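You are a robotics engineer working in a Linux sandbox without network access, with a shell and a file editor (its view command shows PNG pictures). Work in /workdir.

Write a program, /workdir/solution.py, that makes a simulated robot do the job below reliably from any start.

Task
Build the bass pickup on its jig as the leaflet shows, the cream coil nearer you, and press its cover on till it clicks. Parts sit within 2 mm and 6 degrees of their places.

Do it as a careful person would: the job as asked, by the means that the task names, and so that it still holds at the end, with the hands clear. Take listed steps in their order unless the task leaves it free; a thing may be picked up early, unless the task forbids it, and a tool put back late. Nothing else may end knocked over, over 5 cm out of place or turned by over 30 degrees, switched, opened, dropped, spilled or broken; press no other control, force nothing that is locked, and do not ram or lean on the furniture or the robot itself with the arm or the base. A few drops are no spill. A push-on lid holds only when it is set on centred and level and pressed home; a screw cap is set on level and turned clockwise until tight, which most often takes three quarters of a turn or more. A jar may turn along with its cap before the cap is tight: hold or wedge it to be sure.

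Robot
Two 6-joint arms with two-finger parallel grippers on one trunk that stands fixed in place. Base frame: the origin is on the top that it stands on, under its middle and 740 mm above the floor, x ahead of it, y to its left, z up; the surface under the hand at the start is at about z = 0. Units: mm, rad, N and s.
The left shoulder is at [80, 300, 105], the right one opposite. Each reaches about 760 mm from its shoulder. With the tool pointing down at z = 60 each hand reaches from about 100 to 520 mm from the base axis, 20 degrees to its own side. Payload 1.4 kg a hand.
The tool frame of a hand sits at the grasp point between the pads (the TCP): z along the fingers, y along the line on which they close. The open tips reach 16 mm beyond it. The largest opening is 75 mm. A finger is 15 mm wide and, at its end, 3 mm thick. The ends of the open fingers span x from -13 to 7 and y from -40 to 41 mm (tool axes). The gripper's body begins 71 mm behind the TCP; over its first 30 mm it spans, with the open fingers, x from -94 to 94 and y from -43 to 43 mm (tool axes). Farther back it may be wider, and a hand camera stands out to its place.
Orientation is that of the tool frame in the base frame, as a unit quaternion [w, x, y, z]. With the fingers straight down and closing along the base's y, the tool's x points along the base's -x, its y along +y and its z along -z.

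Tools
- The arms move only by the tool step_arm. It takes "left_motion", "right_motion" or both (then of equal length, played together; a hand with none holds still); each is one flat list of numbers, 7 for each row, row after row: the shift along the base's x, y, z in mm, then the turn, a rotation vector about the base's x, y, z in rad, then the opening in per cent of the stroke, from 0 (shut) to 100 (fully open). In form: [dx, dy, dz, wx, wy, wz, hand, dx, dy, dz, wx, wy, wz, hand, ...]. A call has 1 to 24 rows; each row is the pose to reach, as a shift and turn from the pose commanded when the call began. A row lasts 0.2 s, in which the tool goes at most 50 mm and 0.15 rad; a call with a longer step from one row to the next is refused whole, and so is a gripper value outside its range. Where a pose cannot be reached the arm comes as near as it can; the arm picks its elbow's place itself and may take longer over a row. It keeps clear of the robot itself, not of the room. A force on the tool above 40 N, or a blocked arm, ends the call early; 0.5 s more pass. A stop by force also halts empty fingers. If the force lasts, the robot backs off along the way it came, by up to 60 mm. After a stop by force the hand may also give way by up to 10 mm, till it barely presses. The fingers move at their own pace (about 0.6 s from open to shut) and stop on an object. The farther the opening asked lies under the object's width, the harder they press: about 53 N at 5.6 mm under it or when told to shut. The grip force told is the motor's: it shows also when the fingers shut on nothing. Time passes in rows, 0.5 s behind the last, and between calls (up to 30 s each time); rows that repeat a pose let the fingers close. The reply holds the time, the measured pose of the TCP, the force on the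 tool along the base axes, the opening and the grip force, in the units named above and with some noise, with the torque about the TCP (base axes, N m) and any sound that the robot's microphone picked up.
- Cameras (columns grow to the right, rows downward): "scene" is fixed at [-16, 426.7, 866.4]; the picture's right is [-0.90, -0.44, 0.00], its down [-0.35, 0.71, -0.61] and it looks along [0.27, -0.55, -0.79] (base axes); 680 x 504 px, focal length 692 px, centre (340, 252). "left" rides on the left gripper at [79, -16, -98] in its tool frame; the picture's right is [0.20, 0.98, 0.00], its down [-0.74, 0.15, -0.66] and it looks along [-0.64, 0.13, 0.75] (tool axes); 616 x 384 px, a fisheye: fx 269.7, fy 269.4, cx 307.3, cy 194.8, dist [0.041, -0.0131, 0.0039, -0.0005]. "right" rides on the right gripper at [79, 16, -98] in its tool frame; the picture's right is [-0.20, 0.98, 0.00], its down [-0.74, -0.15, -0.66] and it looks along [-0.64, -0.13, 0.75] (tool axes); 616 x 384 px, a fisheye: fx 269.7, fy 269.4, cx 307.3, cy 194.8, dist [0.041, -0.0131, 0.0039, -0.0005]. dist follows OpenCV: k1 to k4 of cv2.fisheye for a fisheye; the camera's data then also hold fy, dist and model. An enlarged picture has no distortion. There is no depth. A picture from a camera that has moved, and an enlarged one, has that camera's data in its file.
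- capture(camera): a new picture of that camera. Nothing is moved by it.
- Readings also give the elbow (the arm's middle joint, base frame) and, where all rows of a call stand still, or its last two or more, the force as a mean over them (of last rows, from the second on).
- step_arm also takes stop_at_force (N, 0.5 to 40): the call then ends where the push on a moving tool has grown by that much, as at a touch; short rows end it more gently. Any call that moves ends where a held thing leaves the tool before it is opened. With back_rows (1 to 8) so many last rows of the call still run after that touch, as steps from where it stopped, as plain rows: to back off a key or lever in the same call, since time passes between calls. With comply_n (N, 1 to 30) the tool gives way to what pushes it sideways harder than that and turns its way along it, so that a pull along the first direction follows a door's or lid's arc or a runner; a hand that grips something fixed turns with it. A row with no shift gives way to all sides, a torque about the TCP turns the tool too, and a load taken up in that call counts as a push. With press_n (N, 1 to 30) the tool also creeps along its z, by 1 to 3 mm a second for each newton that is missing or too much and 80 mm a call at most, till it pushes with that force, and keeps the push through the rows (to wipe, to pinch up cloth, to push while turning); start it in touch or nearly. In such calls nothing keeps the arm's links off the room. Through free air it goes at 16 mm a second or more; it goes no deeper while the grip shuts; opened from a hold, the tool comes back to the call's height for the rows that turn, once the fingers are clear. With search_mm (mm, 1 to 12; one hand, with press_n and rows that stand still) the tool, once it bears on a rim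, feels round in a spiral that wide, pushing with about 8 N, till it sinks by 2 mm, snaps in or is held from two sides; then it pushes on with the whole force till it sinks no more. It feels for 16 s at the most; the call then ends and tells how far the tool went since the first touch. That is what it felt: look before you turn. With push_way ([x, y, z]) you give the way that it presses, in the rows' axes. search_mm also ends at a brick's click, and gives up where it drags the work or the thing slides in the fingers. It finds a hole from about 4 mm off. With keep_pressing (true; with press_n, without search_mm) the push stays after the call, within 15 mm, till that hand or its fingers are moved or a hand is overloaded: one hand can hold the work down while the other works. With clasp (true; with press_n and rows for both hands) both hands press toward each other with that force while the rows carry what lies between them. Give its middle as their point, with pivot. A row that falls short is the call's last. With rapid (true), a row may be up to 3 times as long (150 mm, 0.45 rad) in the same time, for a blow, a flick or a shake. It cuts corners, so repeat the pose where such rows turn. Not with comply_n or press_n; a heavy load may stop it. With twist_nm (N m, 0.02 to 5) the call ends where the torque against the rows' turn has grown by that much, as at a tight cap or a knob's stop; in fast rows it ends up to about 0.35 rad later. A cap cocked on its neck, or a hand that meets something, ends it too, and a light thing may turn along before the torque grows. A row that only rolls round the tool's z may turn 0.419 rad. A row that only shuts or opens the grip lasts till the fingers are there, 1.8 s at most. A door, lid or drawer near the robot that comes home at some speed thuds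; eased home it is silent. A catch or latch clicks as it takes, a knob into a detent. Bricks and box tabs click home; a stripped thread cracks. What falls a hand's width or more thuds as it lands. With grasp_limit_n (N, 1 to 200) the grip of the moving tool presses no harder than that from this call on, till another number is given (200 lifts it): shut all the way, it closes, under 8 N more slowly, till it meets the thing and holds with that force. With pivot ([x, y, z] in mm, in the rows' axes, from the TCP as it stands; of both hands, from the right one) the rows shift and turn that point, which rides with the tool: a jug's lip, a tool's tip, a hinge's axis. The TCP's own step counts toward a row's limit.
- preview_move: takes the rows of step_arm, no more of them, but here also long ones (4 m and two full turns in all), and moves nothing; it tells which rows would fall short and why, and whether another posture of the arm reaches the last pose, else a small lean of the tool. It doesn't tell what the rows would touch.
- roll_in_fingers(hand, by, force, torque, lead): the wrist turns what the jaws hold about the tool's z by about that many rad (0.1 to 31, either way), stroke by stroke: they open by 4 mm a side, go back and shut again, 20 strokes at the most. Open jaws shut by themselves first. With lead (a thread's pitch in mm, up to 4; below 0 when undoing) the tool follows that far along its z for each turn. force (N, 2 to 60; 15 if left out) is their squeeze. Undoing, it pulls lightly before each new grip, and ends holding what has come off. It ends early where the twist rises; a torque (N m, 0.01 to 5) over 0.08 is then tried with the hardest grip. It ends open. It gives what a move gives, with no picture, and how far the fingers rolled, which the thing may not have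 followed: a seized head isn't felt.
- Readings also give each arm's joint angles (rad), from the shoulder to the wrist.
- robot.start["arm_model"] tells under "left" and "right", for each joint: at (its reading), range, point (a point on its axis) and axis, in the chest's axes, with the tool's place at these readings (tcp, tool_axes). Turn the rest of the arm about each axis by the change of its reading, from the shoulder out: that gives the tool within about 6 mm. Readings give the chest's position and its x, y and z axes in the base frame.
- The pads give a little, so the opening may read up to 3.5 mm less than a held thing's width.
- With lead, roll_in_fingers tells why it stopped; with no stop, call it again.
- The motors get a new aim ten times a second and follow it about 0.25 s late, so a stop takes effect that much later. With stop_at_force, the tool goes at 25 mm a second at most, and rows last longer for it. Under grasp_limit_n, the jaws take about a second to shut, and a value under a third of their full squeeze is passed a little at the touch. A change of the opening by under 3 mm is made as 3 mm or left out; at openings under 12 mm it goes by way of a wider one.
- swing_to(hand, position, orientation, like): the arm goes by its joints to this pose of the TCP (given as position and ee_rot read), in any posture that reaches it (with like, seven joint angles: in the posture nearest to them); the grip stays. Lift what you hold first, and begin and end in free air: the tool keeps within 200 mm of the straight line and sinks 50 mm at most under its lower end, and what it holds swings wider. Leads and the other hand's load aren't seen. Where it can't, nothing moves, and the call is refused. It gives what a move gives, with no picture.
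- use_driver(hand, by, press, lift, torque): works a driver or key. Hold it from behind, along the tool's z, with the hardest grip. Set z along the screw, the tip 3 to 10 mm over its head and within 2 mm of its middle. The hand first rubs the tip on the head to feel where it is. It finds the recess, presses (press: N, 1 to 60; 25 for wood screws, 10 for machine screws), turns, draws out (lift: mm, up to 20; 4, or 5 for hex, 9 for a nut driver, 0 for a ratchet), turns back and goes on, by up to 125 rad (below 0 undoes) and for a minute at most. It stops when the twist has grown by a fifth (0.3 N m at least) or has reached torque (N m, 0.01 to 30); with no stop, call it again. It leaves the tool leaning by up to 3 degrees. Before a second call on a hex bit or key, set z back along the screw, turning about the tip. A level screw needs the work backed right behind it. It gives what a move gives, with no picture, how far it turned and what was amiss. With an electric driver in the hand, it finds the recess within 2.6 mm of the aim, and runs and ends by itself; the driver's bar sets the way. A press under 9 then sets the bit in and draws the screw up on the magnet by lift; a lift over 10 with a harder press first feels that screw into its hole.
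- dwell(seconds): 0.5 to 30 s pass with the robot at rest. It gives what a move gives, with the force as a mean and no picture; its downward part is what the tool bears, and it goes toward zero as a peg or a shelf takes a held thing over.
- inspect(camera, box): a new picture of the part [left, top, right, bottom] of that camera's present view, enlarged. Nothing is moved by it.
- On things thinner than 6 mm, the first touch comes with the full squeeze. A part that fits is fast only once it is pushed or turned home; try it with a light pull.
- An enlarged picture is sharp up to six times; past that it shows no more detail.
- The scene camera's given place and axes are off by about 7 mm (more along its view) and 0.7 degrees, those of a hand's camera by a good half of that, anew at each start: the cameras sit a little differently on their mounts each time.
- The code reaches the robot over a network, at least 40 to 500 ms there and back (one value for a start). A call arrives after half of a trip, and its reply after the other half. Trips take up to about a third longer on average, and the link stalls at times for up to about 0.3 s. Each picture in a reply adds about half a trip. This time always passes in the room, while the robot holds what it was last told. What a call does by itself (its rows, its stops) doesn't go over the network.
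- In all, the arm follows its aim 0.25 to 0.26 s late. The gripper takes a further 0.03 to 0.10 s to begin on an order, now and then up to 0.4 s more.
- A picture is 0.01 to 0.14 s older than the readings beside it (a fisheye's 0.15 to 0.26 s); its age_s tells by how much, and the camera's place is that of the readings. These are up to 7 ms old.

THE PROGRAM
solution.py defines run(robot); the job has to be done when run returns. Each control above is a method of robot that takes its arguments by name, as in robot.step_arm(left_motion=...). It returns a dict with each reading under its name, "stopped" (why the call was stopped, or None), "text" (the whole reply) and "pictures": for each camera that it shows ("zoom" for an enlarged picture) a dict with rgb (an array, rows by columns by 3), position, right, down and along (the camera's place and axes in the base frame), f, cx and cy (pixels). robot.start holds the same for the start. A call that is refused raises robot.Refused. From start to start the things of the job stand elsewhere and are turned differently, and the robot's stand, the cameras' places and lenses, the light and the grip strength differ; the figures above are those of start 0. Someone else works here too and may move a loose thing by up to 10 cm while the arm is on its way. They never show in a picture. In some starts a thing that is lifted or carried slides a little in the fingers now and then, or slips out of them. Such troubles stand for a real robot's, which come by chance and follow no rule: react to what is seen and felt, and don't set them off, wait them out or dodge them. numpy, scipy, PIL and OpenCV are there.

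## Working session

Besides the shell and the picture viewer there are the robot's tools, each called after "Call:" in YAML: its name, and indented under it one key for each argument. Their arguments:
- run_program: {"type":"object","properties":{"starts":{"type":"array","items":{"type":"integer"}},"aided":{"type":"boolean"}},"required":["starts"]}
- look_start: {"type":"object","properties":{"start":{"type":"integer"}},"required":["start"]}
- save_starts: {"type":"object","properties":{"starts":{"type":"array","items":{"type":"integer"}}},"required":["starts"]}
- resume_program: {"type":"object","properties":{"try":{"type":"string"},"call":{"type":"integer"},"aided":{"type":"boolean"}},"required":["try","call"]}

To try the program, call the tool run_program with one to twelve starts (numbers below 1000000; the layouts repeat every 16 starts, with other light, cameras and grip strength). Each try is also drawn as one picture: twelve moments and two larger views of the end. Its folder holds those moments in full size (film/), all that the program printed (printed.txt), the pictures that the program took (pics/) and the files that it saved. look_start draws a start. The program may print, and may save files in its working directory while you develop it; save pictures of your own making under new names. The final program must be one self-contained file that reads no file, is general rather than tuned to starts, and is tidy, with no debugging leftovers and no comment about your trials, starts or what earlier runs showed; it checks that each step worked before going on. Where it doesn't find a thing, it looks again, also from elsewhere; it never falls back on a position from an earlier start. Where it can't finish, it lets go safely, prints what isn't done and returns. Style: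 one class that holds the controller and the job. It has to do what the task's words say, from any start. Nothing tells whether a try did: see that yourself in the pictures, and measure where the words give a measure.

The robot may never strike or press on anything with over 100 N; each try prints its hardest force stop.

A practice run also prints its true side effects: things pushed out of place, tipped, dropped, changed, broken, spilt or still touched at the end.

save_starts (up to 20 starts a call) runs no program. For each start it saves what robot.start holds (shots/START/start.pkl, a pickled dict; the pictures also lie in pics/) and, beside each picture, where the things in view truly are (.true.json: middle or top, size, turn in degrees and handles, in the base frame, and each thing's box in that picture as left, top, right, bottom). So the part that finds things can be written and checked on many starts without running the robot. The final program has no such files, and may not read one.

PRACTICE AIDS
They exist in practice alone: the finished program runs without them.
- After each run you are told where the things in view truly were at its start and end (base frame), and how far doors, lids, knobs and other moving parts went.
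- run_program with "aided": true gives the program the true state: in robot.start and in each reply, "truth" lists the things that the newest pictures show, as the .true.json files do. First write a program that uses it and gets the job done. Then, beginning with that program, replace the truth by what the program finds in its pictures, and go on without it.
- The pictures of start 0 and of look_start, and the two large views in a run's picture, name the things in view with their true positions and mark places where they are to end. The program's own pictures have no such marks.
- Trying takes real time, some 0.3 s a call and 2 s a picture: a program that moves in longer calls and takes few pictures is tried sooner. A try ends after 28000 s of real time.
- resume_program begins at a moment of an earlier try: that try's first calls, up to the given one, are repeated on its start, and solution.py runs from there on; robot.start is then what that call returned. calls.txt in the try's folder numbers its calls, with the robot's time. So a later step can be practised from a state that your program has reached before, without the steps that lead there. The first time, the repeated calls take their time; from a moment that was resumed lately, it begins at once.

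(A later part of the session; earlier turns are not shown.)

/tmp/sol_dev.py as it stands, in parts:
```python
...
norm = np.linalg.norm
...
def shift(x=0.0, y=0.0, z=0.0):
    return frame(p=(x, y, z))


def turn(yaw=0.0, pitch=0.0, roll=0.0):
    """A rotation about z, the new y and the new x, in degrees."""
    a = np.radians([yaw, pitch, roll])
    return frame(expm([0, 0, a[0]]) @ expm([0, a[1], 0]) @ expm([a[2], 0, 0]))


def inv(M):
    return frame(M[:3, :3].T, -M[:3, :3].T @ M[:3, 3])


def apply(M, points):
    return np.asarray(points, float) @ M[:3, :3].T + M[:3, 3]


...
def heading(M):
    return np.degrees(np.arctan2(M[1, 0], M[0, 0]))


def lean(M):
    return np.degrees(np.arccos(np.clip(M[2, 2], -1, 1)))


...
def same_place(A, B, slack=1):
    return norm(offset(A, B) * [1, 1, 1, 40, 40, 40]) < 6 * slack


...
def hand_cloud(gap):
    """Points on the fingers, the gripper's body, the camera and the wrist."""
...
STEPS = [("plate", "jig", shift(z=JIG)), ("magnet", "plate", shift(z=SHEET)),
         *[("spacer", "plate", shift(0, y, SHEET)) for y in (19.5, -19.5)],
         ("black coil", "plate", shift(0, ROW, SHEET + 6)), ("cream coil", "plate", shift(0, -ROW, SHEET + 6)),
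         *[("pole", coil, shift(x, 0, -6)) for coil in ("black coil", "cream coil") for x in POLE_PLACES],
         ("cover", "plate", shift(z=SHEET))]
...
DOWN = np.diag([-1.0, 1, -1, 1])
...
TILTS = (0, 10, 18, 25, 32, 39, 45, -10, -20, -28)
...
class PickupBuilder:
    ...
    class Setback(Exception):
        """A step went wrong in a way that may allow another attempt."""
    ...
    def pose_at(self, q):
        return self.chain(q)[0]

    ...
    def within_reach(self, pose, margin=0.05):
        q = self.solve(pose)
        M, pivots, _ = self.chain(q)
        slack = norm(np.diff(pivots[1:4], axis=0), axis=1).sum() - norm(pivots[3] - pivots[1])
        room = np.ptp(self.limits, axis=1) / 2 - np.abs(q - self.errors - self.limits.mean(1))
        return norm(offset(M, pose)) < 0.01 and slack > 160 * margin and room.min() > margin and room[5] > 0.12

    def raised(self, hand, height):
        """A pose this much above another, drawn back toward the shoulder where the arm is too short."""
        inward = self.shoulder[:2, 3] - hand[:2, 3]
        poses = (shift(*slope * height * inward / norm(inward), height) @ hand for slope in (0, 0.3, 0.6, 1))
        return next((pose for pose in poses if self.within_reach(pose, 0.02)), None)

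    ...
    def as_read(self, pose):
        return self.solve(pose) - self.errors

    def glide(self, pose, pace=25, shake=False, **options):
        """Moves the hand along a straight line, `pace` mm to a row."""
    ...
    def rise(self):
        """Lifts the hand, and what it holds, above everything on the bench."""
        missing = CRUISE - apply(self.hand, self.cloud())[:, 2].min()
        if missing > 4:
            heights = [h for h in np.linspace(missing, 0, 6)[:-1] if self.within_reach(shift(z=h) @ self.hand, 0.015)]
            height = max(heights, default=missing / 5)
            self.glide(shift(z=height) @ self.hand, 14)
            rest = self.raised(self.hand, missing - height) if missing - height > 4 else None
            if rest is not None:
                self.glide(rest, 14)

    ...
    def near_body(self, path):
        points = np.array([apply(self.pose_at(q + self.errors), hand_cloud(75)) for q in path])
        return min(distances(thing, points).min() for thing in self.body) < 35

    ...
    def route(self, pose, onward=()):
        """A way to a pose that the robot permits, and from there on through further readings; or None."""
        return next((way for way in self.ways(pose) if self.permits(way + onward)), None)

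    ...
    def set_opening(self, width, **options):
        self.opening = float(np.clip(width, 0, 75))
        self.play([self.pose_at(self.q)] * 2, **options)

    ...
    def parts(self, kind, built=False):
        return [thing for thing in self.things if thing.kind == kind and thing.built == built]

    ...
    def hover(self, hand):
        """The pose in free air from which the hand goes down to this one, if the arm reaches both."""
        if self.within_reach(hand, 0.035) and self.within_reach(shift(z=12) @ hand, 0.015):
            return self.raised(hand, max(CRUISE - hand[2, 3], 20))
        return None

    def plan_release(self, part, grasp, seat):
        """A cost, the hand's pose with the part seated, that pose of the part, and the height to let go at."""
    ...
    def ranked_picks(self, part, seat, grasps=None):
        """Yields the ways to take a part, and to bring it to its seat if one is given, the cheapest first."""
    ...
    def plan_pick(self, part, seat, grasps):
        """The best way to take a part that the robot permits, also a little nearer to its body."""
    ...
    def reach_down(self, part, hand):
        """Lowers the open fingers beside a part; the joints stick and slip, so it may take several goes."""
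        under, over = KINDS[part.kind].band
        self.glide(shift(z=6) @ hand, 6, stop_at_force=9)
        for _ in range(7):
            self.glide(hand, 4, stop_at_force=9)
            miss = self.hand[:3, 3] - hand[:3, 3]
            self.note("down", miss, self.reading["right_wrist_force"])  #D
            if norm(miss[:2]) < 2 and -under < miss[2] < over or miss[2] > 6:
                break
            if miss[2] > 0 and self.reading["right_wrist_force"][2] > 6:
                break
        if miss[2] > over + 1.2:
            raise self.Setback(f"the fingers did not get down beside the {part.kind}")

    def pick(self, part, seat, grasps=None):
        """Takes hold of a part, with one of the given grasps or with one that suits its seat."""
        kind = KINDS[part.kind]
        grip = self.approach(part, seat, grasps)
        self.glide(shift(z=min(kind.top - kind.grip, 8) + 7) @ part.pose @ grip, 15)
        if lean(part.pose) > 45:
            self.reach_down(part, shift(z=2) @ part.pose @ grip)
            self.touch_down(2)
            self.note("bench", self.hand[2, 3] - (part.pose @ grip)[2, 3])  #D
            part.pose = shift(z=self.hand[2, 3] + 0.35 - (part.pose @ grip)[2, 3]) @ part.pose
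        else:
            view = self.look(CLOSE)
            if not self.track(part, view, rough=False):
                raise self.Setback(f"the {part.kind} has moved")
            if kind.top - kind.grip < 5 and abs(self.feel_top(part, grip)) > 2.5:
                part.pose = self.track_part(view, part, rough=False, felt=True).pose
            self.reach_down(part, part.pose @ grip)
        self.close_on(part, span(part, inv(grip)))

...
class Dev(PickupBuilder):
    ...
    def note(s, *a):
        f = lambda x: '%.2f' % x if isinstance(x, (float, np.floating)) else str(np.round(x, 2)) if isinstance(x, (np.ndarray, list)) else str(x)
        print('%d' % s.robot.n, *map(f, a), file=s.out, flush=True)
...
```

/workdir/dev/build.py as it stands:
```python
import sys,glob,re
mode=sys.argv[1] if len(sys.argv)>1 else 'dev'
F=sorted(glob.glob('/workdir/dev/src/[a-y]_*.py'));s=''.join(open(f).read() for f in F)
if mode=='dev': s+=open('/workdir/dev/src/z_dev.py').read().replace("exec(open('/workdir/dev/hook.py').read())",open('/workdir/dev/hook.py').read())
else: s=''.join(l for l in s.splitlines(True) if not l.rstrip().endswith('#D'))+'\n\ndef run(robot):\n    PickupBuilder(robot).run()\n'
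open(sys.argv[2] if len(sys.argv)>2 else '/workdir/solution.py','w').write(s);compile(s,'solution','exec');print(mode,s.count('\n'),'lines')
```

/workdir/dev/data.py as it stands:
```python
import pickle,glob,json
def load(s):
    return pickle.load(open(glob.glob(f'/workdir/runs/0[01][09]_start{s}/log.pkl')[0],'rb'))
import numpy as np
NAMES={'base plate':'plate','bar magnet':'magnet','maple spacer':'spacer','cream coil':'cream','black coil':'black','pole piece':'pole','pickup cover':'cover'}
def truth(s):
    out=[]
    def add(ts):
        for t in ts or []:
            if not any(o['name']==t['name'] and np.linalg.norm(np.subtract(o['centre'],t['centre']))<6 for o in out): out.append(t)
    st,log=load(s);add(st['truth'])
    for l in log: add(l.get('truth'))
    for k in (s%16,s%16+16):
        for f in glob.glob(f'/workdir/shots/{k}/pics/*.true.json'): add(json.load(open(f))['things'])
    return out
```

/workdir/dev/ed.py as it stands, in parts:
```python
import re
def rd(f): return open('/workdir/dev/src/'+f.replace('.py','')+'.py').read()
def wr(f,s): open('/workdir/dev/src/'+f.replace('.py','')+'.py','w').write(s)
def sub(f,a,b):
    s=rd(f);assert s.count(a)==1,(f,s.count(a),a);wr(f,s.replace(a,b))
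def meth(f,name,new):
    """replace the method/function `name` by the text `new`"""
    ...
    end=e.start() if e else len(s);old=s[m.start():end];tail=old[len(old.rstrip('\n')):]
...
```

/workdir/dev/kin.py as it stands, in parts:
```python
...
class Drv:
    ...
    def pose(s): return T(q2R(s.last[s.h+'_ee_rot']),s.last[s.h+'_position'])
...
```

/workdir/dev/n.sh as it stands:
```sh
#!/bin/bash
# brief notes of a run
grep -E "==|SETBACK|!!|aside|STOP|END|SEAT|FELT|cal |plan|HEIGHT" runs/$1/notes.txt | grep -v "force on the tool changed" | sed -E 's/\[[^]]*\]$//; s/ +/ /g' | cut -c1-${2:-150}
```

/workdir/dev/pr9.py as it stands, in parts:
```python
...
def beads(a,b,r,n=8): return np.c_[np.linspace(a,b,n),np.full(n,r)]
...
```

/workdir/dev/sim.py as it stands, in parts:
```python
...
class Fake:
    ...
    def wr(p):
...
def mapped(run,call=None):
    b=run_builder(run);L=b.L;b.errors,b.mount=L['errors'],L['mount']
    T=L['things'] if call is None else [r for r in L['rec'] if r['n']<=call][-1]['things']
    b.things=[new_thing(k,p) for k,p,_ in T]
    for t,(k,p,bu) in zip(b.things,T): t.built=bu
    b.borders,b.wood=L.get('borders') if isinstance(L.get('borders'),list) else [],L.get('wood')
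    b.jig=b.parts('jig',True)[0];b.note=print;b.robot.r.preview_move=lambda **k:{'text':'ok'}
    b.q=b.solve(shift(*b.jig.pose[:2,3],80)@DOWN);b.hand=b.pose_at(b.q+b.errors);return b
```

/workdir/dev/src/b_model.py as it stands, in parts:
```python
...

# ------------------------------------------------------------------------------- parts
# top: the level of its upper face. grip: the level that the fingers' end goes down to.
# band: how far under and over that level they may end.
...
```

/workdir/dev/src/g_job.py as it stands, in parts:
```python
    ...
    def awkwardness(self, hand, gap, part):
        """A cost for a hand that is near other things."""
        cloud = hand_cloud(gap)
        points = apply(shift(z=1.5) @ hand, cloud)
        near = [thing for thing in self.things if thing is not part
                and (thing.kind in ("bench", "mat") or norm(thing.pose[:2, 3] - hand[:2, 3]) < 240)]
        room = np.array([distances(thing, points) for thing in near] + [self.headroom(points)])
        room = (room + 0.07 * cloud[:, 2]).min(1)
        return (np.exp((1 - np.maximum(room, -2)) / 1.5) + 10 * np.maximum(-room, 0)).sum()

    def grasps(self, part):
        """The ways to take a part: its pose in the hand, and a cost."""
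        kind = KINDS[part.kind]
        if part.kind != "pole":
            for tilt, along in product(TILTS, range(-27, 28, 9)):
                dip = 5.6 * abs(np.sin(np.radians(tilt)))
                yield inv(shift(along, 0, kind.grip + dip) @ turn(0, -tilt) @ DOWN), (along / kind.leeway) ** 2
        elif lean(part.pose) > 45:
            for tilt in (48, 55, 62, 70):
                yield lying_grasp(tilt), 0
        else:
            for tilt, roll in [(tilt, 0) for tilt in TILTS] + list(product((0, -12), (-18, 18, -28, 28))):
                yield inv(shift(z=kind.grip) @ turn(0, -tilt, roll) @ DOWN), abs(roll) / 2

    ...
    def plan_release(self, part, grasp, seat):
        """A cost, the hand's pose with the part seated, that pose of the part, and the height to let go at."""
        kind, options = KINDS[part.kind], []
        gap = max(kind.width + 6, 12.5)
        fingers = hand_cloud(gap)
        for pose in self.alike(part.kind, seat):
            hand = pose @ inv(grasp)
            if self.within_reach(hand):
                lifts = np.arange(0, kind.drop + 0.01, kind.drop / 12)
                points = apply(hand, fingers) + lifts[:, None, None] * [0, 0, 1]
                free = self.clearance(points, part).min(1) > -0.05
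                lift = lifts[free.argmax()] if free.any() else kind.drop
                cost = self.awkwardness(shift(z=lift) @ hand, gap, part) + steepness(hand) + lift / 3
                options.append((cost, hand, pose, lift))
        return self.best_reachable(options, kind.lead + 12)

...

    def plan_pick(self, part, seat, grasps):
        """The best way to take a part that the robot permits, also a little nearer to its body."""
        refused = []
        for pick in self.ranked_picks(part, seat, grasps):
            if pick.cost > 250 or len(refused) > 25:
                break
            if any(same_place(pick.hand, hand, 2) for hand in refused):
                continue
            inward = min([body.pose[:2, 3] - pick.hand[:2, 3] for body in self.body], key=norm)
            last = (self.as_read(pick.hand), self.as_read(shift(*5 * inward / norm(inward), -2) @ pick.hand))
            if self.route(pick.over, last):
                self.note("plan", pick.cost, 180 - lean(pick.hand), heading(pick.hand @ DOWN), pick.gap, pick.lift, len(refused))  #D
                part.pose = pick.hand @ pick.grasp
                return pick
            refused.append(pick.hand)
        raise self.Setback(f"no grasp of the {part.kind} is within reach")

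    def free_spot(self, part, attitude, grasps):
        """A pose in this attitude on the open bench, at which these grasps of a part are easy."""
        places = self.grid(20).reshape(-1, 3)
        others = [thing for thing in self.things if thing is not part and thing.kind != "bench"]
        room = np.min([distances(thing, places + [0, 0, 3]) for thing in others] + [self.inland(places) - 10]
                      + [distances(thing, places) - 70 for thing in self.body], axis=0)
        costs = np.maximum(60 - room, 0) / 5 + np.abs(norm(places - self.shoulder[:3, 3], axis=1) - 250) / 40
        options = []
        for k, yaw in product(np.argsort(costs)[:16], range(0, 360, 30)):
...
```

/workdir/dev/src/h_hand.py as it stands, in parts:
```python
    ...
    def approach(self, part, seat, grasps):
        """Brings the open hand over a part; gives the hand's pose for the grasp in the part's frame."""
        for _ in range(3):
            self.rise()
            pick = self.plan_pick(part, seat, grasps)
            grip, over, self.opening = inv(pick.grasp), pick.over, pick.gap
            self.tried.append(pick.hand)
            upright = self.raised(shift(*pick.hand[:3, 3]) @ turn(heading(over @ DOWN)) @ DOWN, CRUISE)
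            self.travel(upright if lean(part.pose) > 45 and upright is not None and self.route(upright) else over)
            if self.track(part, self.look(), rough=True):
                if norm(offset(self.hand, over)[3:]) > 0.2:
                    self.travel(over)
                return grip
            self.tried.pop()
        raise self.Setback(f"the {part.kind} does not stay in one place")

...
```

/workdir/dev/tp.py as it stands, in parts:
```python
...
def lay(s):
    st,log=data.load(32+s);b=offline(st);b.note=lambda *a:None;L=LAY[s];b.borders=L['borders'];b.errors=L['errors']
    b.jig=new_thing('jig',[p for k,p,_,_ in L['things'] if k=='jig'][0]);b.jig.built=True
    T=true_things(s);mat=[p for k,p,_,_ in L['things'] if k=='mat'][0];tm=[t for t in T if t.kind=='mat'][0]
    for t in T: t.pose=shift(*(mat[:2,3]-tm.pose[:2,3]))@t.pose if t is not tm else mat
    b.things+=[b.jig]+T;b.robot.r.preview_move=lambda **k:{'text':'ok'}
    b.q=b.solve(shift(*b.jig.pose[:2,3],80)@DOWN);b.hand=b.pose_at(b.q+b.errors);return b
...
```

```bash
cd /workdir; cp -r dev/src dev/src_v20; cat > /tmp/e.py <<'E'
exec(open('/workdir/dev/ed.py').read())
sub('b_model','''# ------------------------------------------------------------------------------- parts
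''','''def beads(a, b, radius, count=8):
    """A capsule as a row of spheres."""
    return np.c_[np.linspace(a, b, count), np.full(count, radius)]


def body_room(hand, gap):
    """About how much nearer to its own trunk and right shoulder the robot lets the hand come."""
    body = np.vstack([beads((68, -377, 49), (68, -223, 49), 22, 16), beads((60, -300, 96), (60, -300, 158), 56),
                      beads((0, 0, 0), (0, 0, 34), 41), beads((-4, 0, 86), (-92, 0, 257), 25, 16)])
    own = np.vstack([beads((-2, side * (gap / 2 - 2), -21), (-85, side * (gap / 2 + 16), -91), 26) for side in (-1, 1)]
                    + [beads((-52, 0, -107), (-16, 0, -107), 53), beads((95, 19, -83), (94, 35, -113), 0)])
    return (norm(apply(hand, own[:, :3])[:, None] - body[:, :3], axis=2) - own[:, 3:] - body[:, 3]).min()


# ------------------------------------------------------------------------------- parts
''')
sub('g_job','''        return (np.exp((1 - np.maximum(room, -2)) / 1.5) + 10 * np.maximum(-room, 0)).sum()
''','''        return (np.exp((1 - np.maximum(room, -2)) / 1.5) + 10 * np.maximum(-room, 0)).sum() + crowding(hand, gap)
''')
sub('b_model','''# ------------------------------------------------------------------------------- parts
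''','''def crowding(hand, gap):
    """A cost for a hand that the robot may not let so near its body."""
    return max(15 - body_room(hand, gap), 0) ** 2 / 5


# ------------------------------------------------------------------------------- parts
''')
E
python3 /tmp/e.py; cat > dev/t15.py <<'E'
exec(open('/workdir/dev/tp.py').read().split("if __name__=='__main__':\n  for s in")[0])
b=lay(15)
for kind,host,local in STEPS[:6]:
    seat=b.parts(host,True)[0].pose@local;part=b.parts(kind)[0];part.pose,part.built=seat,True
kind,host,local=STEPS[6];seat=b.parts(host,True)[0].pose@local
for part in b.parts('pole'):
  if body_room(shift(*part.pose[:2,3],16)@DOWN,75)<40:
    print(part.pose[:3,3]);t0=time.time()
    for k,p in zip(range(8),b.ranked_picks(part,seat)):
        print('  c%.0f lean%.0f gap%.1f room%.0f/%.0f lift%.1f'%(p.cost,180-lean(p.hand),p.gap,body_room(p.hand,p.gap),body_room(b.pose_at(b.as_read(p.hand)),p.gap),p.lift),np.round(p.hand[:3,0],1),np.round(p.hand[:3,2],1),'%.0fs'%(time.time()-t0))
E
python3 dev/t15.py
```

```text
[ 106.88 -243.29    0.  ]
  c33 lean28 gap17.5 room4/7 lift6.5 [-0.9  0.1  0.5] [-0.5  0.  -0.9] 13s
  c33 lean28 gap14.5 room4/7 lift6.5 [-0.9  0.1  0.5] [-0.5  0.  -0.9] 13s
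  c33 lean28 gap25.5 room4/7 lift6.5 [-0.9  0.1  0.5] [-0.5  0.  -0.9] 13s
  c36 lean28 gap14.5 room4/6 lift6.5 [-0.9 -0.2  0.5] [-0.5 -0.1 -0.9] 13s
  c36 lean28 gap17.5 room4/6 lift6.5 [-0.9 -0.2  0.5] [-0.5 -0.1 -0.9] 13s
  c38 lean28 gap25.5 room3/5 lift6.5 [-0.9 -0.2  0.5] [-0.5 -0.1 -0.9] 13s
  c42 lean28 gap14.5 room2/6 lift6.5 [-0.8  0.3  0.5] [-0.4  0.2 -0.9] 13s
  c43 lean20 gap14.5 room2/4 lift5.4 [-0.9  0.1  0.3] [-0.3  0.  -0.9] 13s
[  12.88 -154.29    0.  ]
  c2 lean0 gap25.5 room16/21 lift3.2 [-1.  -0.2  0. ] [ 0.  0. -1.] 3s
  c2 lean0 gap25.5 room24/30 lift3.2 [-0.9 -0.5  0. ] [ 0.  0. -1.] 3s
  c2 lean0 gap25.5 room37/34 lift3.2 [ 1.  -0.3  0. ] [ 0.  0. -1.] 3s
  c2 lean0 gap25.5 room34/39 lift3.2 [ 1. -0.  0.] [ 0.  0. -1.] 3s
  c2 lean0 gap25.5 room30/36 lift3.2 [-0.7 -0.7  0. ] [ 0.  0. -1.] 3s
  c2 lean0 gap25.5 room32/37 lift3.2 [1.  0.2 0. ] [ 0.  0. -1.] 3s
  c2 lean0 gap25.5 room31/35 lift3.2 [0.9 0.5 0. ] [ 0.  0. -1.] 3s
  c2 lean0 gap25.5 room26/31 lift3.2 [0.7 0.7 0. ] [ 0.  0. -1.] 3s
[ -19. -149.    0.]
  c2 lean0 gap25.5 room35/34 lift3.2 [ 1.  -0.3  0. ] [ 0.  0. -1.] 3s
  c2 lean0 gap25.5 room52/48 lift3.2 [ 1. -0.  0.] [ 0.  0. -1.] 3s
  c2 lean0 gap25.5 room60/64 lift3.2 [1.  0.2 0. ] [ 0.  0. -1.] 3s
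  c2 lean0 gap25.5 room18/19 lift3.2 [ 0.9 -0.5  0. ] [ 0.  0. -1.] 3s
  c2 lean0 gap25.5 room58/62 lift3.2 [0.9 0.5 0. ] [ 0.  0. -1.] 3s
  c2 lean0 gap25.5 room20/23 lift3.2 [-1.  0.  0.] [ 0.  0. -1.] 3s
  c2 lean0 gap25.5 room55/57 lift3.2 [0.7 0.7 0. ] [ 0.  0. -1.] 3s
  c2 lean0 gap25.5 room31/35 lift3.2 [-1.  -0.2  0. ] [ 0.  0. -1.] 3s
```

```bash
cd /workdir; cat >> dev/t15.py <<'E'
part=min(b.parts('pole'),key=lambda p:norm(p.pose[:2,3]-[110,-238]));o=[]
for tilt,roll,yaw in product((-45,-39,-32,-28,-20,-10,0,10,18,25,32,39,45),(-45,-36,-28,-18,0,18,28,36,45),range(0,360,15)):
    g=inv(shift(z=16)@turn(0,-tilt,roll)@DOWN);h=part.pose@turn(yaw)@inv(g)
    r=body_room(h,17.5)
    if r>0 and b.hover(h) is not None: o.append((body_room(b.pose_at(b.as_read(h)),17.5),r,tilt,roll,yaw,180-lean(h),b.plan_release(part,g,seat) is not None))
for x in sorted(o)[::-1][:40]: print(np.round(np.array(x,float)))
print(np.degrees(b.limits),np.degrees(b.errors))
E
python3 dev/t15.py | tail -48
```

```text
  c2 lean0 gap25.5 room55/57 lift3.2 [0.7 0.7 0. ] [ 0.  0. -1.] 3s
  c2 lean0 gap25.5 room31/35 lift3.2 [-1.  -0.2  0. ] [ 0.  0. -1.] 3s
[ 16.  12. -45. -45.  90.  60.   1.]
[ 15.  10. -45. -45.  75.  60.   1.]
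[ 15.  13. -45. -45. 105.  60.   1.]
[ 14.  12. -45. -36. 105.  55.   1.]
[ 14.  10. -45. -36.  90.  55.   1.]
[ 14.  11. -39. -45.  90.  57.   1.]
[ 14.   9. -39. -45.  75.  57.   1.]
[ 14.  12. -45.  45. 195.  60.   1.]
[ 14.  10. -45. -28. 105.  51.   1.]
[ 13.  11. -45. -28. 120.  51.   1.]
[ 13.   7. -45. -45.  60.  60.   1.]
[ 13.  12. -45. -36. 120.  55.   1.]
[ 13.  11. -39. -45. 105.  57.   1.]
[ 13.  10. -45.   0. 135.  45.   1.]
[ 13.  10. -45. -18. 120.  48.   1.]
[ 13.   8. -45. -36.  75.  55.   1.]
[ 13.  12. -45. -45. 120.  60.   1.]
[ 13.   8. -45. -28.  90.  51.   1.]
[ 13.   7. -45.  18. 135.  48.   1.]
[ 13.   9. -39. -36.  90.  51.   1.]
[ 13.  10. -39. -36. 105.  51.   1.]
[ 13.   8. -45. -18. 105.  48.   1.]
[ 12.   7. -39. -45.  60.  57.   1.]
[ 12.   8. -32. -45.  75.  53.   1.]
[ 12.   9. -32. -45.  90.  53.   1.]
[ 12.  10. -45. -18. 135.  48.   1.]
[ 12.   7. -45.  18. 150.  48.   1.]
[ 12.   8. -45.  18. 165.  48.   1.]
[ 12.   7. -45.   0. 120.  45.   1.]
[ 12.   6. -39. -36.  75.  51.   1.]
[ 12.  10. -39.  45. 195.  57.   1.]
[ 12.   9. -39. -28. 105.  47.   1.]
[ 12.   6. -32. -45.  60.  53.   1.]
[ 12.   7. -28. -45.  75.  51.   1.]
[ 12.   9. -45.   0. 150.  45.   1.]
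[ 11.   8. -28. -45.  90.  51.   1.]
[ 11.   9. -39. -28. 120.  47.   1.]
[ 11.  10. -39. -36. 120.  51.   1.]
[ 11.   7. -39. -28.  90.  47.   1.]
[ 11.   8. -39.   0. 135.  39.   1.]
[[-148.  173.]
 [ -88.  118.]
 [   2.  175.]
 [ -88.   88.]
 [   2.  178.]
 [-118.  118.]] [ 0.    0.52  0.29  0.51  1.71 -0.86]
```

```bash
cd /workdir; cat > /tmp/e.py <<'E'
exec(open('/workdir/dev/ed.py').read())
sub('g_job','''        fingers = hand_cloud(gap)
''','''        fingers = np.vstack([hand_cloud(gap), hand_cloud(kind.width - 1)])
''')
sub('g_job','''            for tilt, roll in [(tilt, 0) for tilt in TILTS] + list(product((0, -12), (-18, 18, -28, 28))):
''','''            for tilt, roll in [*product(TILTS + (-36, -43), [0]), *product((0, -15, -30), (-18, 18, -28, 28))]:
''')
meth('g_job','plan_pick','''    def plan_pick(self, part, seat, grasps):
        """The best way to take a part that the robot permits, if possible also a little nearer to its body."""
        refused, tight = [], []
        for pick in self.ranked_picks(part, seat, grasps):
            if pick.cost > 250 or len(refused) > 30:
                break
            if any(same_place(pick.hand, old.hand, 2) and pick.gap >= old.gap for old in refused):
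                continue
            if self.near_body([self.as_read(pick.hand)]):
                self.set_opening(pick.gap)  # the robot's check goes by the present opening
            inward = min([body.pose[:2, 3] - pick.hand[:2, 3] for body in self.body], key=norm)
            last = (self.as_read(pick.hand), self.as_read(shift(*5 * inward / norm(inward), -2) @ pick.hand))
            if self.route(pick.over, last):
                tight = [pick]
                break
            refused.append(pick)
            if not tight and self.route(pick.over, last[:1]):
                tight = [pick]
        if not tight:
            raise self.Setback(f"no grasp of the {part.kind} is within reach")
        pick = tight[0]
        self.note("plan", pick.cost, 180 - lean(pick.hand), heading(pick.hand @ DOWN), pick.gap, pick.lift, len(refused), body_room(pick.hand, pick.gap))  #D
        part.pose = pick.hand @ pick.grasp
        return pick
''')
E
python3 /tmp/e.py; sed -i 's/^part=min.*/raise SystemExit/' dev/t15.py; python3 dev/t15.py | head -9; dev/n.sh 030_start159 150 | grep -n "== pole" | head -30
```

```text
[ 106.88 -243.29    0.  ]
  c33 lean28 gap17.5 room4/7 lift6.5 [-0.9  0.1  0.5] [-0.5  0.  -0.9] 16s
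  c33 lean28 gap14.5 room4/7 lift6.5 [-0.9  0.1  0.5] [-0.5  0.  -0.9] 16s
  c33 lean28 gap25.5 room4/7 lift6.5 [-0.9  0.1  0.5] [-0.5  0.  -0.9] 16s
  c36 lean28 gap14.5 room4/6 lift6.5 [-0.9 -0.2  0.5] [-0.5 -0.1 -0.9] 16s
  c36 lean28 gap17.5 room4/6 lift6.5 [-0.9 -0.2  0.5] [-0.5 -0.1 -0.9] 16s
  c38 lean28 gap25.5 room3/5 lift6.5 [-0.9 -0.2  0.5] [-0.5 -0.1 -0.9] 16s
  c42 lean28 gap14.5 room2/6 lift6.5 [-0.8  0.3  0.5] [-0.4  0.2 -0.9] 16s
  c43 lean35 gap17.5 room6/7 lift8.7 [-0.9  0.1  0.5] [-0.5 -0.3 -0.8] 16s
27:286 == pole [422. -84. 0.] 0.00 550.70
32:305 == pole [ 15. -149. 0.] 0.00 600.20
37:328 == pole [ -21. -148. 0.] 0.00 645.90
42:355 == pole [ 107. -241. 0.] 0.00 700.20
44:433 == pole [ 343. -361. 0.] 0.00 700.20
49:451 == pole [ 305. -172. 8.] 0.00 771.50
53:462 == pole [ 252. -253. 8.] 0.00 790.30
58:481 == pole [337. -83. 8.] 0.00 841.20
63:502 == pole [ 107. -241. 0.] 0.00 891.90
65:580 == pole [ 107. -241. 0.] 0.00 891.90
67:684 == pole [ 106. -240. 0.] 0.00 1006.60
73:737 == pole [ 257. -138. 8.] 0.00 1047.70
78:759 == pole [ 103.81 -244.29 0.16] 0.04 1100.00
80:837 == pole [ 103.81 -244.29 0.16] 0.04 1100.00
82:941 == pole [ 107. -241. 0.] 0.00 1213.10
88:991 == pole [ 103.66 -244.23 0.18] 0.04 1253.30
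90:1070 == pole [ 103.66 -244.23 0.18] 0.04 1254.50
92:1174 == pole [ 107. -241. 0.] 0.00 1356.20
94:1252 == pole [ 107. -241. 0.] 0.00 1356.20
96:1330 == pole [ 107. -241. 0.] 0.00 1356.20
98:1433 == pole [ 106. -240. 0.] 0.00 1503.20
104:1486 == pole [441. 199. 0.] 0.00 1545.00
107:1489 == pole [ 103.54 -240.82 0.58] 0.02 1554.70
109:1567 == pole [ 103.54 -240.82 0.58] 0.02 1554.70
```

```bash
cd /workdir; cat > /tmp/e.py <<'E'
exec(open('/workdir/dev/ed.py').read())
meth('g_job','plan_pick','''    def plan_pick(self, part, seat, grasps):
        """The best way to take a part that the robot permits; its check goes by the fingers' present opening."""
        refused = []
        for pick in self.ranked_picks(part, seat, grasps):
            if pick.cost > 250 or len(refused) > 40:
                break
            if any(same_place(pick.hand, old.hand, 2) and pick.gap >= old.gap for old in refused):
                continue
            last = self.as_read(shift(z=-2) @ pick.hand)
            if self.near_body([last]):
                self.set_opening(pick.gap)
            if self.route(pick.over, (last,)):
                self.note("plan", pick.cost, 180 - lean(pick.hand), heading(pick.hand @ DOWN), pick.gap, pick.lift, len(refused), body_room(pick.hand, pick.gap))  #D
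                part.pose = pick.hand @ pick.grasp
                return pick
            refused.append(pick)
        raise self.Setback(f"no grasp of the {part.kind} is within reach")
''')
E
python3 /tmp/e.py; cat dev/hook_plain.py; python3 dev/build.py dev; python3 dev/tp.py 15 2 4 5 12 3
```

```text
NAMES={'base plate':'plate','bar magnet':'magnet','maple spacer':'spacer','cream coil':'cream coil','black coil':'black coil','pole piece':'pole','pickup cover':'cover','pickup parts board':'mat'}
class Hook(Dev):
    def build(s,*a):
        try: return super().build(*a)
        finally: s.save()
dev 1809 linesTraceback (most recent call last):
  File "/workdir/dev/tp.py", line 16, in <module>
    p=b.plan_pick(part,seat,None);w=b.ways(p.over)[0];pts=b.sweep(w)[1]
  File "/tmp/sol_dev.py", line 1309, in plan_pick
    self.set_opening(pick.gap)
    ~~~~~~~~~~~~~~~~^^^^^^^^^^
  File "/tmp/sol_dev.py", line 833, in set_opening
    self.play([self.pose_at(self.q)] * 2, **options)
    ~~~~~~~~~^^^^^^^^^^^^^^^^^^^^^^^^^^^^^^^^^^^^^^^
  File "/tmp/sol_dev.py", line 711, in play
    self.take_in(self.robot.step_arm(right_motion=self.rows(poses[k], poses[k + 1:k + 25]), **options))
                 ^^^^^^^^^^^^^^^^^^^
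  File "/tmp/sol_dev.py", line 1742, in __getattr__
    f = getattr(s.r, k)
AttributeError: 'Fake' object has no attribute 'step_arm'
```

```bash
cd /workdir; sed -i "s/b.things+=\[b.jig\]+T;/b.things+=[b.jig]+T;b.set_opening=lambda *a,**k:None;/" dev/tp.py; sed -i "s/b.jig=b.parts('jig',True)\[0\];b.note=print;/b.jig=b.parts('jig',True)[0];b.note=print;b.set_opening=lambda *a,**k:None;/" dev/sim.py; (python3 dev/tp.py 15 2 4 5 12 3 0 1 >/tmp/a.txt & sleep 2;  python3 dev/tp.py 6 7 8 9 10 11 13 14 > /tmp/b.txt; wait); cat /tmp/a.txt /tmp/b.txt
```

```text
15 42s pol(106,-243) c33 t28 w1 r133 NB
2 31s 
4 29s pla(434,82) c52 t32 w1 r111
5 35s 
12 40s pla(456,-230) c50 t0 w1 r48 | polL(290,89) c23 t35 w1 r214 | cov(354,-346) c146 t20 w1 r-3
3 44s polL(280,-182) c21 t42 w1 r169
0 42s pol(416,126) c8 t25 w1 r95
1 47s 
6 28s 
7 25s polL(434,-337) c23 t42 w1 r52
8 30s pol(495,65) c8 t25 w1 r69
9 30s pol(507,68) c11 t32 w1 r66 | polL(494,-264) c22 t42 w1 r93
10 38s pla(127,6) c19 t25 w1 r283 NB
11 44s pla(455,-56) c49 t0 w1 r93
13 45s pla(258,12) c22 t18 w1 r278
14 46s pla(177,74) c6 t0 w1 r273 NB
```

```bash
cd /workdir; python3 dev/build.py dev
```

```text
dev 1809 lines
```

Call:
run_program:
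  starts: [175,170]

```text
start 175: the program ran to its end; ended at 2081 s after 2161 calls; force stops 0; side effects: none; picture: runs/033_start175/film.png
truly, at the start (base frame, mm): base plate middle [185.0, 16.0, 7.0], turned -179.0 degrees; bar magnet middle [274.0, -14.0, 18.0], turned -90.0 degrees; maple spacer middle [363.0, -132.0, 18.0], turned -90.0 degrees; maple spacer middle [329.0, -132.0, 18.0], turned -90.0 degrees; cream coil middle [416.0, -259.0, 7.0], turned -88.0 degrees; black coil middle [8.0, -88.0, 7.0], turned 27.0 degrees; pole piece middle [351.0, -354.0, 12.0], turned -162.0 degrees; pole piece middle [-19.0, -149.0, 12.0], turned 74.0 degrees; pole piece middle [338.0, -78.0, 20.0], turned -174.0 degrees; pole piece middle [110.0, -238.0, 12.0], turned -140.0 degrees; pole piece middle [424.0, -78.0, 12.0], turned 7.0 degrees; pole piece middle [16.0, -149.0, 12.0], turned -46.0 degrees; pole piece middle [257.0, -248.0, 20.0], turned 102.0 degrees; pole piece middle [309.0, -167.0, 20.0], turned 174.0 degrees; pickup cover middle [202.0, -297.0, 11.0], turned -94.0 degrees; leaflet middle [541.0, 423.0, 133.0], turned -90.0 degrees
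truly, at the end (base frame, mm): base plate middle [167.0, -132.0, 25.0], turned -90.0 degrees; bar magnet middle [168.0, -132.0, 23.0], turned -90.0 degrees; maple spacer middle [148.0, -132.0, 23.0], turned -90.0 degrees; cream coil middle [156.0, -133.0, 32.0], turned 90.0 degrees; black coil middle [179.0, -132.0, 32.0], turned -90.0 degrees; pole piece middle [156.0, -123.0, 32.0], turned -75.0 degrees; pole piece middle [179.0, -104.0, 32.0], turned -101.0 degrees; pole piece middle [338.0, -78.0, 20.0], turned -174.0 degrees; pole piece middle [110.0, -238.0, 12.0], turned -140.0 degrees; pole piece middle [179.0, -142.0, 32.0], turned -83.0 degrees; pole piece middle [179.0, -123.0, 32.0], turned -56.0 degrees; pole piece middle [179.0, -160.0, 32.0], turned 84.0 degrees; pole piece middle [156.0, -104.0, 32.0], turned 79.0 degrees; pickup cover middle [202.0, -297.0, 11.0], turned -94.0 degrees; long tone bar middle [351.0, 555.0, 7.0], turned 0.0 degrees; transverse bar middle [339.0, 593.0, 9.0], turned 0.0 degrees
Trying again: the fingers did not get down beside the pole.
Trying again: no grasp of the pole is within reach.
Trying again: no grasp of the pole is within reach.
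Trying again: the pole is not where it was seen.
Trying again: the fingers did not get down beside the pole.
Trying again: no grasp of the pole is within reach.
Trying again: no grasp of the pole is within reach.
Trying again: no grasp of the pole is within reach.
Trying again: no grasp of the pole is within reach.
Trying again: no grasp of the pole is within reach.
Trying again: the fingers did not get down beside the pole.
Trying again: no grasp of the pole is within reach.
Trying again: no grasp of the pole is within reach.
Stopped: the pole could not be put in its place. Not fitted: pole, pole, cover.

start 170: the program ran to its end; ended at 1059 s after 510 calls; force stops 0; side effects: none; picture: runs/033_start170/film.png
truly, at the start (base frame, mm): base plate middle [133.0, 7.0, 14.0], turned -15.0 degrees; bar magnet middle [374.0, -14.0, 18.0], turned -90.0 degrees; maple spacer middle [463.0, -132.0, 18.0], turned -90.0 degrees; maple spacer middle [429.0, -132.0, 18.0], turned -90.0 degrees; cream coil middle [126.0, -151.0, 7.0], turned -7.0 degrees; black coil middle [142.0, -39.0, 7.0], turned -167.0 degrees; pole piece middle [368.0, -261.0, 20.0], turned -64.0 degrees; pole piece middle [320.0, -138.0, 12.0], turned -40.0 degrees; pole piece middle [509.0, -300.0, 12.0], turned 7.0 degrees; pole piece middle [502.0, -204.0, 12.0], turned -155.0 degrees; pole piece middle [391.0, -70.0, 20.0], turned -21.0 degrees; pole piece middle [321.0, -235.0, 12.0], turned -124.0 degrees; pole piece middle [374.0, -107.0, 20.0], turned -173.0 degrees; pole piece middle [162.0, -192.0, 12.0], turned -71.0 degrees; pickup cover middle [247.0, -351.0, 11.0], turned -162.0 degrees; guitar polish bottle middle [399.0, -468.0, 45.0], turned -90.0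 degrees
truly, at the end (base frame, mm): base plate middle [267.0, -132.0, 25.0], turned 90.0 degrees; bar magnet middle [267.0, -132.0, 23.0], turned -90.0 degrees; maple spacer middle [247.0, -132.0, 23.0], turned 90.0 degrees; maple spacer middle [286.0, -132.0, 23.0], turned 90.0 degrees; cream coil middle [256.0, -132.0, 32.0], turned 90.0 degrees; black coil middle [278.0, -132.0, 32.0], turned -90.0 degrees; pole piece middle [256.0, -123.0, 32.0], turned -57.0 degrees; pole piece middle [278.0, -123.0, 32.0], turned -37.0 degrees; pole piece middle [255.0, -104.0, 32.0], turned 101.0 degrees; pole piece middle [279.0, -161.0, 32.0], turned 100.0 degrees; pole piece middle [256.0, -161.0, 32.0], turned -20.0 degrees; pole piece middle [278.0, -142.0, 32.0], turned -34.0 degrees; pole piece middle [256.0, -142.0, 32.0], turned -100.0 degrees; pole piece middle [278.0, -104.0, 32.0], turned 152.0 degrees; pickup cover middle [267.0, -132.0, 31.0], turned -89.0 degrees; pickup parts board middle [417.0, -132.0, 8.0], turned -90.0 degrees
The pickup is built and its cover has clicked home.
```

```bash
cd /workdir; grep -n -E "== pole|plan|SETBACK|down|poles|!!|track" runs/033_start175/notes.txt | cut -c1-220 | sed -n '/== pole/,$p' | head -120
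```

```text
183:323 == pole [ -21.  -146.9    0. ] 0.00 606.40
185:325 plan 1.73 0.00 180.00 25.50 3.25 0 54.13
187:329 track 0.88 0.01 0.02
188:331 track 0.79 0.01 1.01
189:333 down [-0.05 -0.06 -0.65] [-0.2  0.5  0.3]
194:338 !! None right hand out of reach, approached as far as the arm can: row 9 (row 9: the arm would meet the robot's body; short by 8.0 mm and 0.157 rad)
203:348 !! stopped in row 2 (right hand): it sank and bears again, or is held from two sides; the commanded pose is now the measured one the right tool went since the first touch: [3.6, -0.5, -9.4] / stopped in row 2 (ri
207:351 == pole [  15.  -147.9    0. ] 0.00 663.20
209:353 plan 2.10 0.00 -165.00 25.50 3.25 0 35.58
211:357 track 0.87 0.01 0.03
212:359 track 0.80 0.03 1.33
213:361 down [ 0.75 -0.14 -0.12] [-0.6  0.4  0.3]
222:371 !! stopped in row 2 (right hand): it sank and bears again, or is held from two sides; the commanded pose is now the measured one the right tool went since the first touch: [-3.4, -0.2, -11.5] / stopped in row 2 (
226:374 == pole [ 107.  -239.9    0. ] 0.00 706.40
228:376 plan 28.81 28.00 0.00 25.50 6.50 0 5.01
230:380 track 0.67 0.00 0.02
231:381 !! None right hand out of reach, approached as far as the arm can: row 1 (row 1: the arm would meet the robot's body; short by 9.0 mm and 0.0 rad)
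232:382 track 0.91 0.01 0.81
233:383 !! None right hand out of reach, approached as far as the arm can: row 1 (row 1: the arm would meet the robot's body; short by 6.0 mm and 0.0 rad)
234:384 !! None right hand out of reach, approached as far as the arm can: row 2 (row 2: the arm would meet the robot's body; short by 4.0 mm and 0.0 rad)
235:384 down [ 1.9   0.25 33.15] [0.5 0.3 1.1]
236:384 SETBACK the fingers did not get down beside the pole 
237:384 == pole [423.  -83.9   0. ] 0.00 744.70
238:385 plan 2.10 0.00 90.00 25.50 3.25 0 294.00
239:387 track 0.98 0.00 -0.02
240:389 track 0.99 0.01 -0.58
241:391 down [-0.35  0.03  0.68] [-0.2 -0.1  1. ]
251:402 !! stopped in row 2 (right hand): it sank and bears again, or is held from two sides; the commanded pose is now the measured one the right tool went since the first touch: [3.5, 0.3, -15.1] / stopped in row 2 (ri
255:405 == pole [ 253.  -252.9    8. ] 0.00 790.00
256:405 plan 2.10 0.00 15.00 25.50 3.25 0 48.65
257:407 track 0.87 0.01 8.01
258:409 track 0.97 0.02 7.61
259:411 down [0.73 0.17 1.16] [-0.2  1.1  0.8]
269:422 !! stopped in row 2 (right hand): it sank and bears again, or is held from two sides; the commanded pose is now the measured one the right tool went since the first touch: [0.6, 3.0, -17.5] / stopped in row 2 (ri
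273:425 == pole [ 306.  -171.9    8. ] 0.00 833.00
274:425 plan 1.74 0.00 -90.00 25.50 3.25 0 139.49
275:427 track 0.91 0.01 7.97
276:429 track 1.00 0.03 7.25
277:431 down [ 1.34  0.61 -0.44] [-0.5  0.6  0.6]
288:444 !! None the right tool went since the first touch: [0.1, -0.6, -0.1]
292:447 == pole [ 345.  -360.9    0. ] 0.00 891.10
293:447 plan 2.11 0.00 90.00 25.50 3.25 0 175.39
294:449 track 0.90 0.01 -0.01
295:451 track 0.98 0.01 -0.29
296:453 down [-0.6  -0.86 -0.66] [-0.5  0.4  0.2]
305:463 !! None the right tool went since the first touch: [0.9, -0.1, 0.0]
309:466 == pole [ 105.14 -241.45    0.81] 0.01 940.00
427:622 SETBACK no grasp of the pole is within reach 
428:622 == pole [ 105.14 -241.45    0.81] 0.01 1030.20
546:778 SETBACK no grasp of the pole is within reach 
551:804 poles 107,-238,12:0.53 442,199,12:0.35 337,-82,20:0.34 90,-411,12:0.17 97,-401,4:0.16 -57,-329,4:0.15 -45,61,4:0.14 -4,-324,4:0.13 127,-363,4:0.13 -87,-276,4:0.13 -35,-332,4:0.13 -120,-229,4:0.13
552:804 == pole [ 107.  -238.9    0. ] 0.00 1161.50
556:808 plan 28.61 28.00 0.00 25.50 6.50 0 5.08
558:811 track 0.58 0.00 0.01
559:811 SETBACK the pole is not where it was seen 
565:837 poles 107,-239,12:0.52 337,-82,20:0.33 442,199,12:0.33 -57,-328,4:0.16 125,-361,4:0.14 -43,61,4:0.14 -4,-323,4:0.14 -35,-331,4:0.13 110,-383,4:0.13 -88,-274,4:0.13 -120,-228,4:0.13 285,-209,12:0.12
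566:837 == pole [ 107.  -239.9    0. ] 0.00 1236.20
676:983 plan 225.07 43.00 -15.00 14.50 7.58 36 8.40
678:986 track 0.85 0.00 0.02
679:987 !! None right hand out of reach, approached as far as the arm can: row 1 (row 1: the arm would meet the robot's body; short by 11.0 mm and 0.0 rad)
680:988 track 0.88 0.01 0.73
681:989 !! None right hand out of reach, approached as far as the arm can: row 1 (row 1: the arm would meet the robot's body; short by 6.0 mm and 0.0 rad)
682:990 !! None right hand out of reach, approached as far as the arm can: row 1 (row 1: the arm would meet the robot's body; short by 3.0 mm and 0.0 rad)
683:990 down [ 0.62  3.68 39.73] [-0.5  0.   2.2]
684:990 SETBACK the fingers did not get down beside the pole 
685:990 == pole [ 104.37 -241.42    0.73] 0.01 1336.00
800:1143 SETBACK no grasp of the pole is within reach 
801:1143 == pole [ 104.37 -241.42    0.73] 0.01 1421.40
916:1295 SETBACK no grasp of the pole is within reach 
922:1321 poles 107,-239,12:0.53 337,-82,20:0.34 443,199,12:0.33 93,-401,4:0.19 -59,-327,4:0.17 109,-385,4:0.15 -8,-322,4:0.15 -36,-330,4:0.14 -88,-275,4:0.14 -122,-226,4:0.14 -43,61,4:0.13 298,188,12:0.13
923:1321 == pole [ 107.  -239.9    0. ] 0.00 1548.80
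1047:1485 SETBACK no grasp of the pole is within reach 
1048:1485 == pole [ 107.  -239.9    0. ] 0.00 1645.70
1172:1649 SETBACK no grasp of the pole is within reach 
1173:1649 == pole [ 107.  -239.9    0. ] 0.00 1735.10
1297:1813 SETBACK no grasp of the pole is within reach 
1302:1838 poles 107,-239,12:0.53 442,199,12:0.35 337,-82,20:0.33 -52,-336,4:0.15 109,-383,4:0.13 -122,-229,4:0.13 126,-360,4:0.13 -87,-279,4:0.13 -44,61,4:0.13 -3,-328,4:0.12 -26,-330,12:0.12 285,-209,12:0.12
1303:1838 == pole [ 107.  -239.9    0. ] 0.00 1865.80
1305:1840 plan 32.89 28.00 0.00 25.50 6.50 0 5.01
1307:1843 track 0.68 0.00 0.02
1308:1844 !! None right hand out of reach, approached as far as the arm can: row 2 (row 2: the arm would meet the robot's body; short by 15.0 mm and 0.0 rad)
1309:1845 track 0.94 0.01 0.71
1310:1846 !! None right hand out of reach, approached as far as the arm can: row 1 (row 1: the arm would meet the robot's body; short by 4.0 mm and 0.0 rad)
1311:1847 !! None right hand out of reach, approached as far as the arm can: row 1 (row 1: the arm would meet the robot's body; short by 4.0 mm and 0.0 rad)
1312:1847 down [ 1.64  1.59 30.  ] [-0.6  0.3  0.1]
1313:1847 SETBACK the fingers did not get down beside the pole 
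1314:1847 == pole [ 105.14 -241.6     0.71] 0.01 1903.60
1432:2004 SETBACK no grasp of the pole is within reach 
1433:2004 == pole [ 105.14 -241.6     0.71] 0.01 1992.60
1551:2160 SETBACK no grasp of the pole is within reach 
```

```bash
cd /workdir; cat > /tmp/e.py <<'E'
exec(open('/workdir/dev/ed.py').read())
t=rd('b_model');a=t.index('def beads(');z=t.index('# ------------------------------------------------------------------------------- parts')
t=t[:a]+'''def beads(a, b, radius, count=8):
    """A capsule as a row of spheres."""
    return np.c_[np.linspace(a, b, count), np.full(count, radius)]


# What the robot keeps apart: its right shoulder and its trunk, and its hand with the fingers shut.
BODY = np.vstack([beads((68, -377, 49), (68, -223, 49), 22, 16), beads((60, -300, 96), (60, -300, 158), 56),
                  beads((0, 0, 0), (0, 0, 34), 41), beads((-4, 0, 86), (-92, 0, 257), 25, 16)])
HAND = np.vstack([beads((-2, -2, -21), (-85, 16, -91), 26), beads((-2, 2, -21), (-85, -16, -91), 26),
                  beads((-52, 0, -107), (-16, 0, -107), 53), beads((95, 19, -83), (94, 35, -113), 0)])


def crowding(hand, gap):
    """A cost for a hand that the robot may not let so near its body."""
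    points = apply(hand, HAND[:, :3] + np.outer(np.repeat([1, -1, 0, 0], 8), [0, gap / 2, 0]))
    room = norm(points[:, None] - BODY[:, :3], axis=2) - HAND[:, 3:] - BODY[:, 3]
    return max(15 - room.min(), 0) ** 2 / 5


def lifted(hand, height):
    """A pose this much above another; it lies aslant, along the fingers' faces, where the robot's body overhangs."""
    ways = [slope * np.cross(hand[:3, 1], (0, 0, 1)) + (0, 0, 1) for slope in (0, -0.5, 0.5, -1, 1, -1.5, 1.5)]
    way = min(ways, key=lambda way: 10 * norm(way) + sum(crowding(shift(*h * way) @ hand, 25) for h in (12, 24, 36)))
    return shift(*height * way) @ hand


'''+t[z:]
wr('b_model',t)
sub('d_arm','''        poses = (shift(*slope * height * inward / norm(inward), height) @ hand for slope in (0, 0.3, 0.6, 1))
''','''        poses = (shift(*slope * height * inward / norm(inward)) @ lifted(hand, height) for slope in (0, 0.3, 0.6, 1))
''')
sub('d_arm','''self.within_reach(shift(z=h) @ self.hand, 0.015)]''','''self.within_reach(lifted(self.hand, h), 0.015)]''')
sub('d_arm','''            self.glide(shift(z=height) @ self.hand, 14)''','''            self.glide(lifted(self.hand, height), 14)''')
sub('h_hand','''        self.glide(shift(z=6) @ hand, 6, stop_at_force=9)
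        for _ in range(7):''','''        self.glide(lifted(hand, 6), 6, stop_at_force=9)
        for _ in range(7):''')
sub('h_hand','''        self.glide(shift(z=min(kind.top - kind.grip, 8) + 7) @ part.pose @ grip, 15)''','''        self.glide(lifted(part.pose @ grip, min(kind.top - kind.grip, 8) + 7), 15)''')
sub('g_job',', len(refused), body_room(pick.hand, pick.gap))',', len(refused), crowding(pick.hand, pick.gap))')
E
python3 /tmp/e.py; cat > dev/t15.py <<'E'
exec(open('/workdir/dev/sim.py').read())
b=mapped('033_175',382)
seat=b.parts('black coil',True)[0].pose@STEPS[8][2]
part=min(b.parts('pole'),key=lambda p:norm(p.pose[:2,3]-[110,-238]));part.pose=shift(105.1,-241.5,.8)
room=lambda h,g:15-np.sqrt(5*crowding(h,g))
t0=time.time()
for k,p in zip(range(14),b.ranked_picks(part,seat)):
    print('  c%.0f lean%.0f gap%.1f room%.0f/%.0f lift%.1f'%(p.cost,180-lean(p.hand),p.gap,room(p.hand,p.gap),room(b.pose_at(b.as_read(p.hand)),p.gap),p.lift),np.round(p.hand[:3,0],1),np.round(p.hand[:3,2],1),np.round(p.over[:3,3]-p.hand[:3,3]),[round(room(lifted(p.hand,h),p.gap)) for h in(6,12,20,30,40)],[round(room(shift(z=h)@p.hand,p.gap)) for h in(6,12,20,30,40)],'%.0fs'%(time.time()-t0))
E
python3 dev/t15.py; python3 dev/show.py 033_175 -s420 380 382
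```

```text
  c38 lean28 gap25.5 room3/5 lift6.5 [-0.9  0.   0.5] [-0.5  0.  -0.9] [39.  0. 39.] [7, 13, 15, 15, 15] [2, 1, 1, -1, -5] 21s
  c39 lean28 gap17.5 room3/5 lift6.5 [-0.9  0.   0.5] [-0.5  0.  -0.9] [39.  0. 39.] [7, 13, 15, 15, 15] [1, 1, 1, 1, -2] 21s
  c40 lean28 gap14.5 room3/5 lift6.5 [-0.9  0.   0.5] [-0.5  0.  -0.9] [39.  0. 39.] [7, 13, 15, 15, 15] [2, 1, 1, 2, -1] 21s
  c48 lean28 gap14.5 room1/5 lift6.5 [-0.9  0.2  0.5] [-0.5  0.1 -0.9] [ 57. -15.  39.] [8, 15, 15, 15, 15] [0, -1, -1, -1, -4] 21s
  c49 lean28 gap14.5 room1/3 lift6.5 [-0.9 -0.2  0.5] [-0.5 -0.1 -0.9] [57. 15. 39.] [8, 15, 15, 15, 15] [0, -1, -1, 1, 2] 21s
  c50 lean28 gap17.5 room1/4 lift6.5 [-0.9  0.2  0.5] [-0.5  0.1 -0.9] [ 57. -15.  39.] [8, 15, 15, 15, 15] [-1, -1, -1, -2, -6] 21s
  c50 lean35 gap17.5 room3/6 lift8.7 [-0.8  0.2  0.5] [-0.5 -0.2 -0.8] [38. -4. 39.] [8, 13, 15, 15, 15] [2, 2, 2, 4, 0] 21s
  c50 lean35 gap14.5 room4/6 lift8.7 [-0.8  0.2  0.5] [-0.5 -0.2 -0.8] [38. -4. 39.] [8, 13, 15, 15, 15] [2, 2, 2, 4, 2] 21s
  c50 lean28 gap17.5 room1/2 lift6.5 [-0.9 -0.2  0.5] [-0.5 -0.1 -0.9] [57. 15. 39.] [8, 15, 15, 15, 15] [-1, -1, -1, 1, 1] 21s
  c50 lean20 gap25.5 room0/2 lift5.4 [-0.9  0.   0.3] [-0.3  0.  -0.9] [59.  0. 39.] [8, 15, 15, 15, 15] [-1, -2, -1, -4, -7] 21s
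  c51 lean35 gap25.5 room3/5 lift8.7 [-0.8  0.2  0.5] [-0.5 -0.2 -0.8] [38. -4. 39.] [7, 13, 15, 15, 15] [2, 1, 2, 0, -3] 21s
  c52 lean20 gap17.5 room0/2 lift5.4 [-0.9  0.   0.3] [-0.3  0.  -0.9] [59.  0. 39.] [8, 15, 15, 15, 15] [-1, -2, -1, -1, -4] 21s
  c52 lean20 gap14.5 room0/2 lift5.4 [-0.9  0.   0.3] [-0.3  0.  -0.9] [59.  0. 39.] [8, 15, 15, 15, 15] [-1, -2, -1, 0, -3] 21s
  c54 lean28 gap25.5 room0/1 lift6.5 [-0.9 -0.2  0.5] [-0.5 -0.1 -0.9] [57. 15. 39.] [7, 15, 15, 15, 15] [-1, -2, -2, 0, -1] 21s
```

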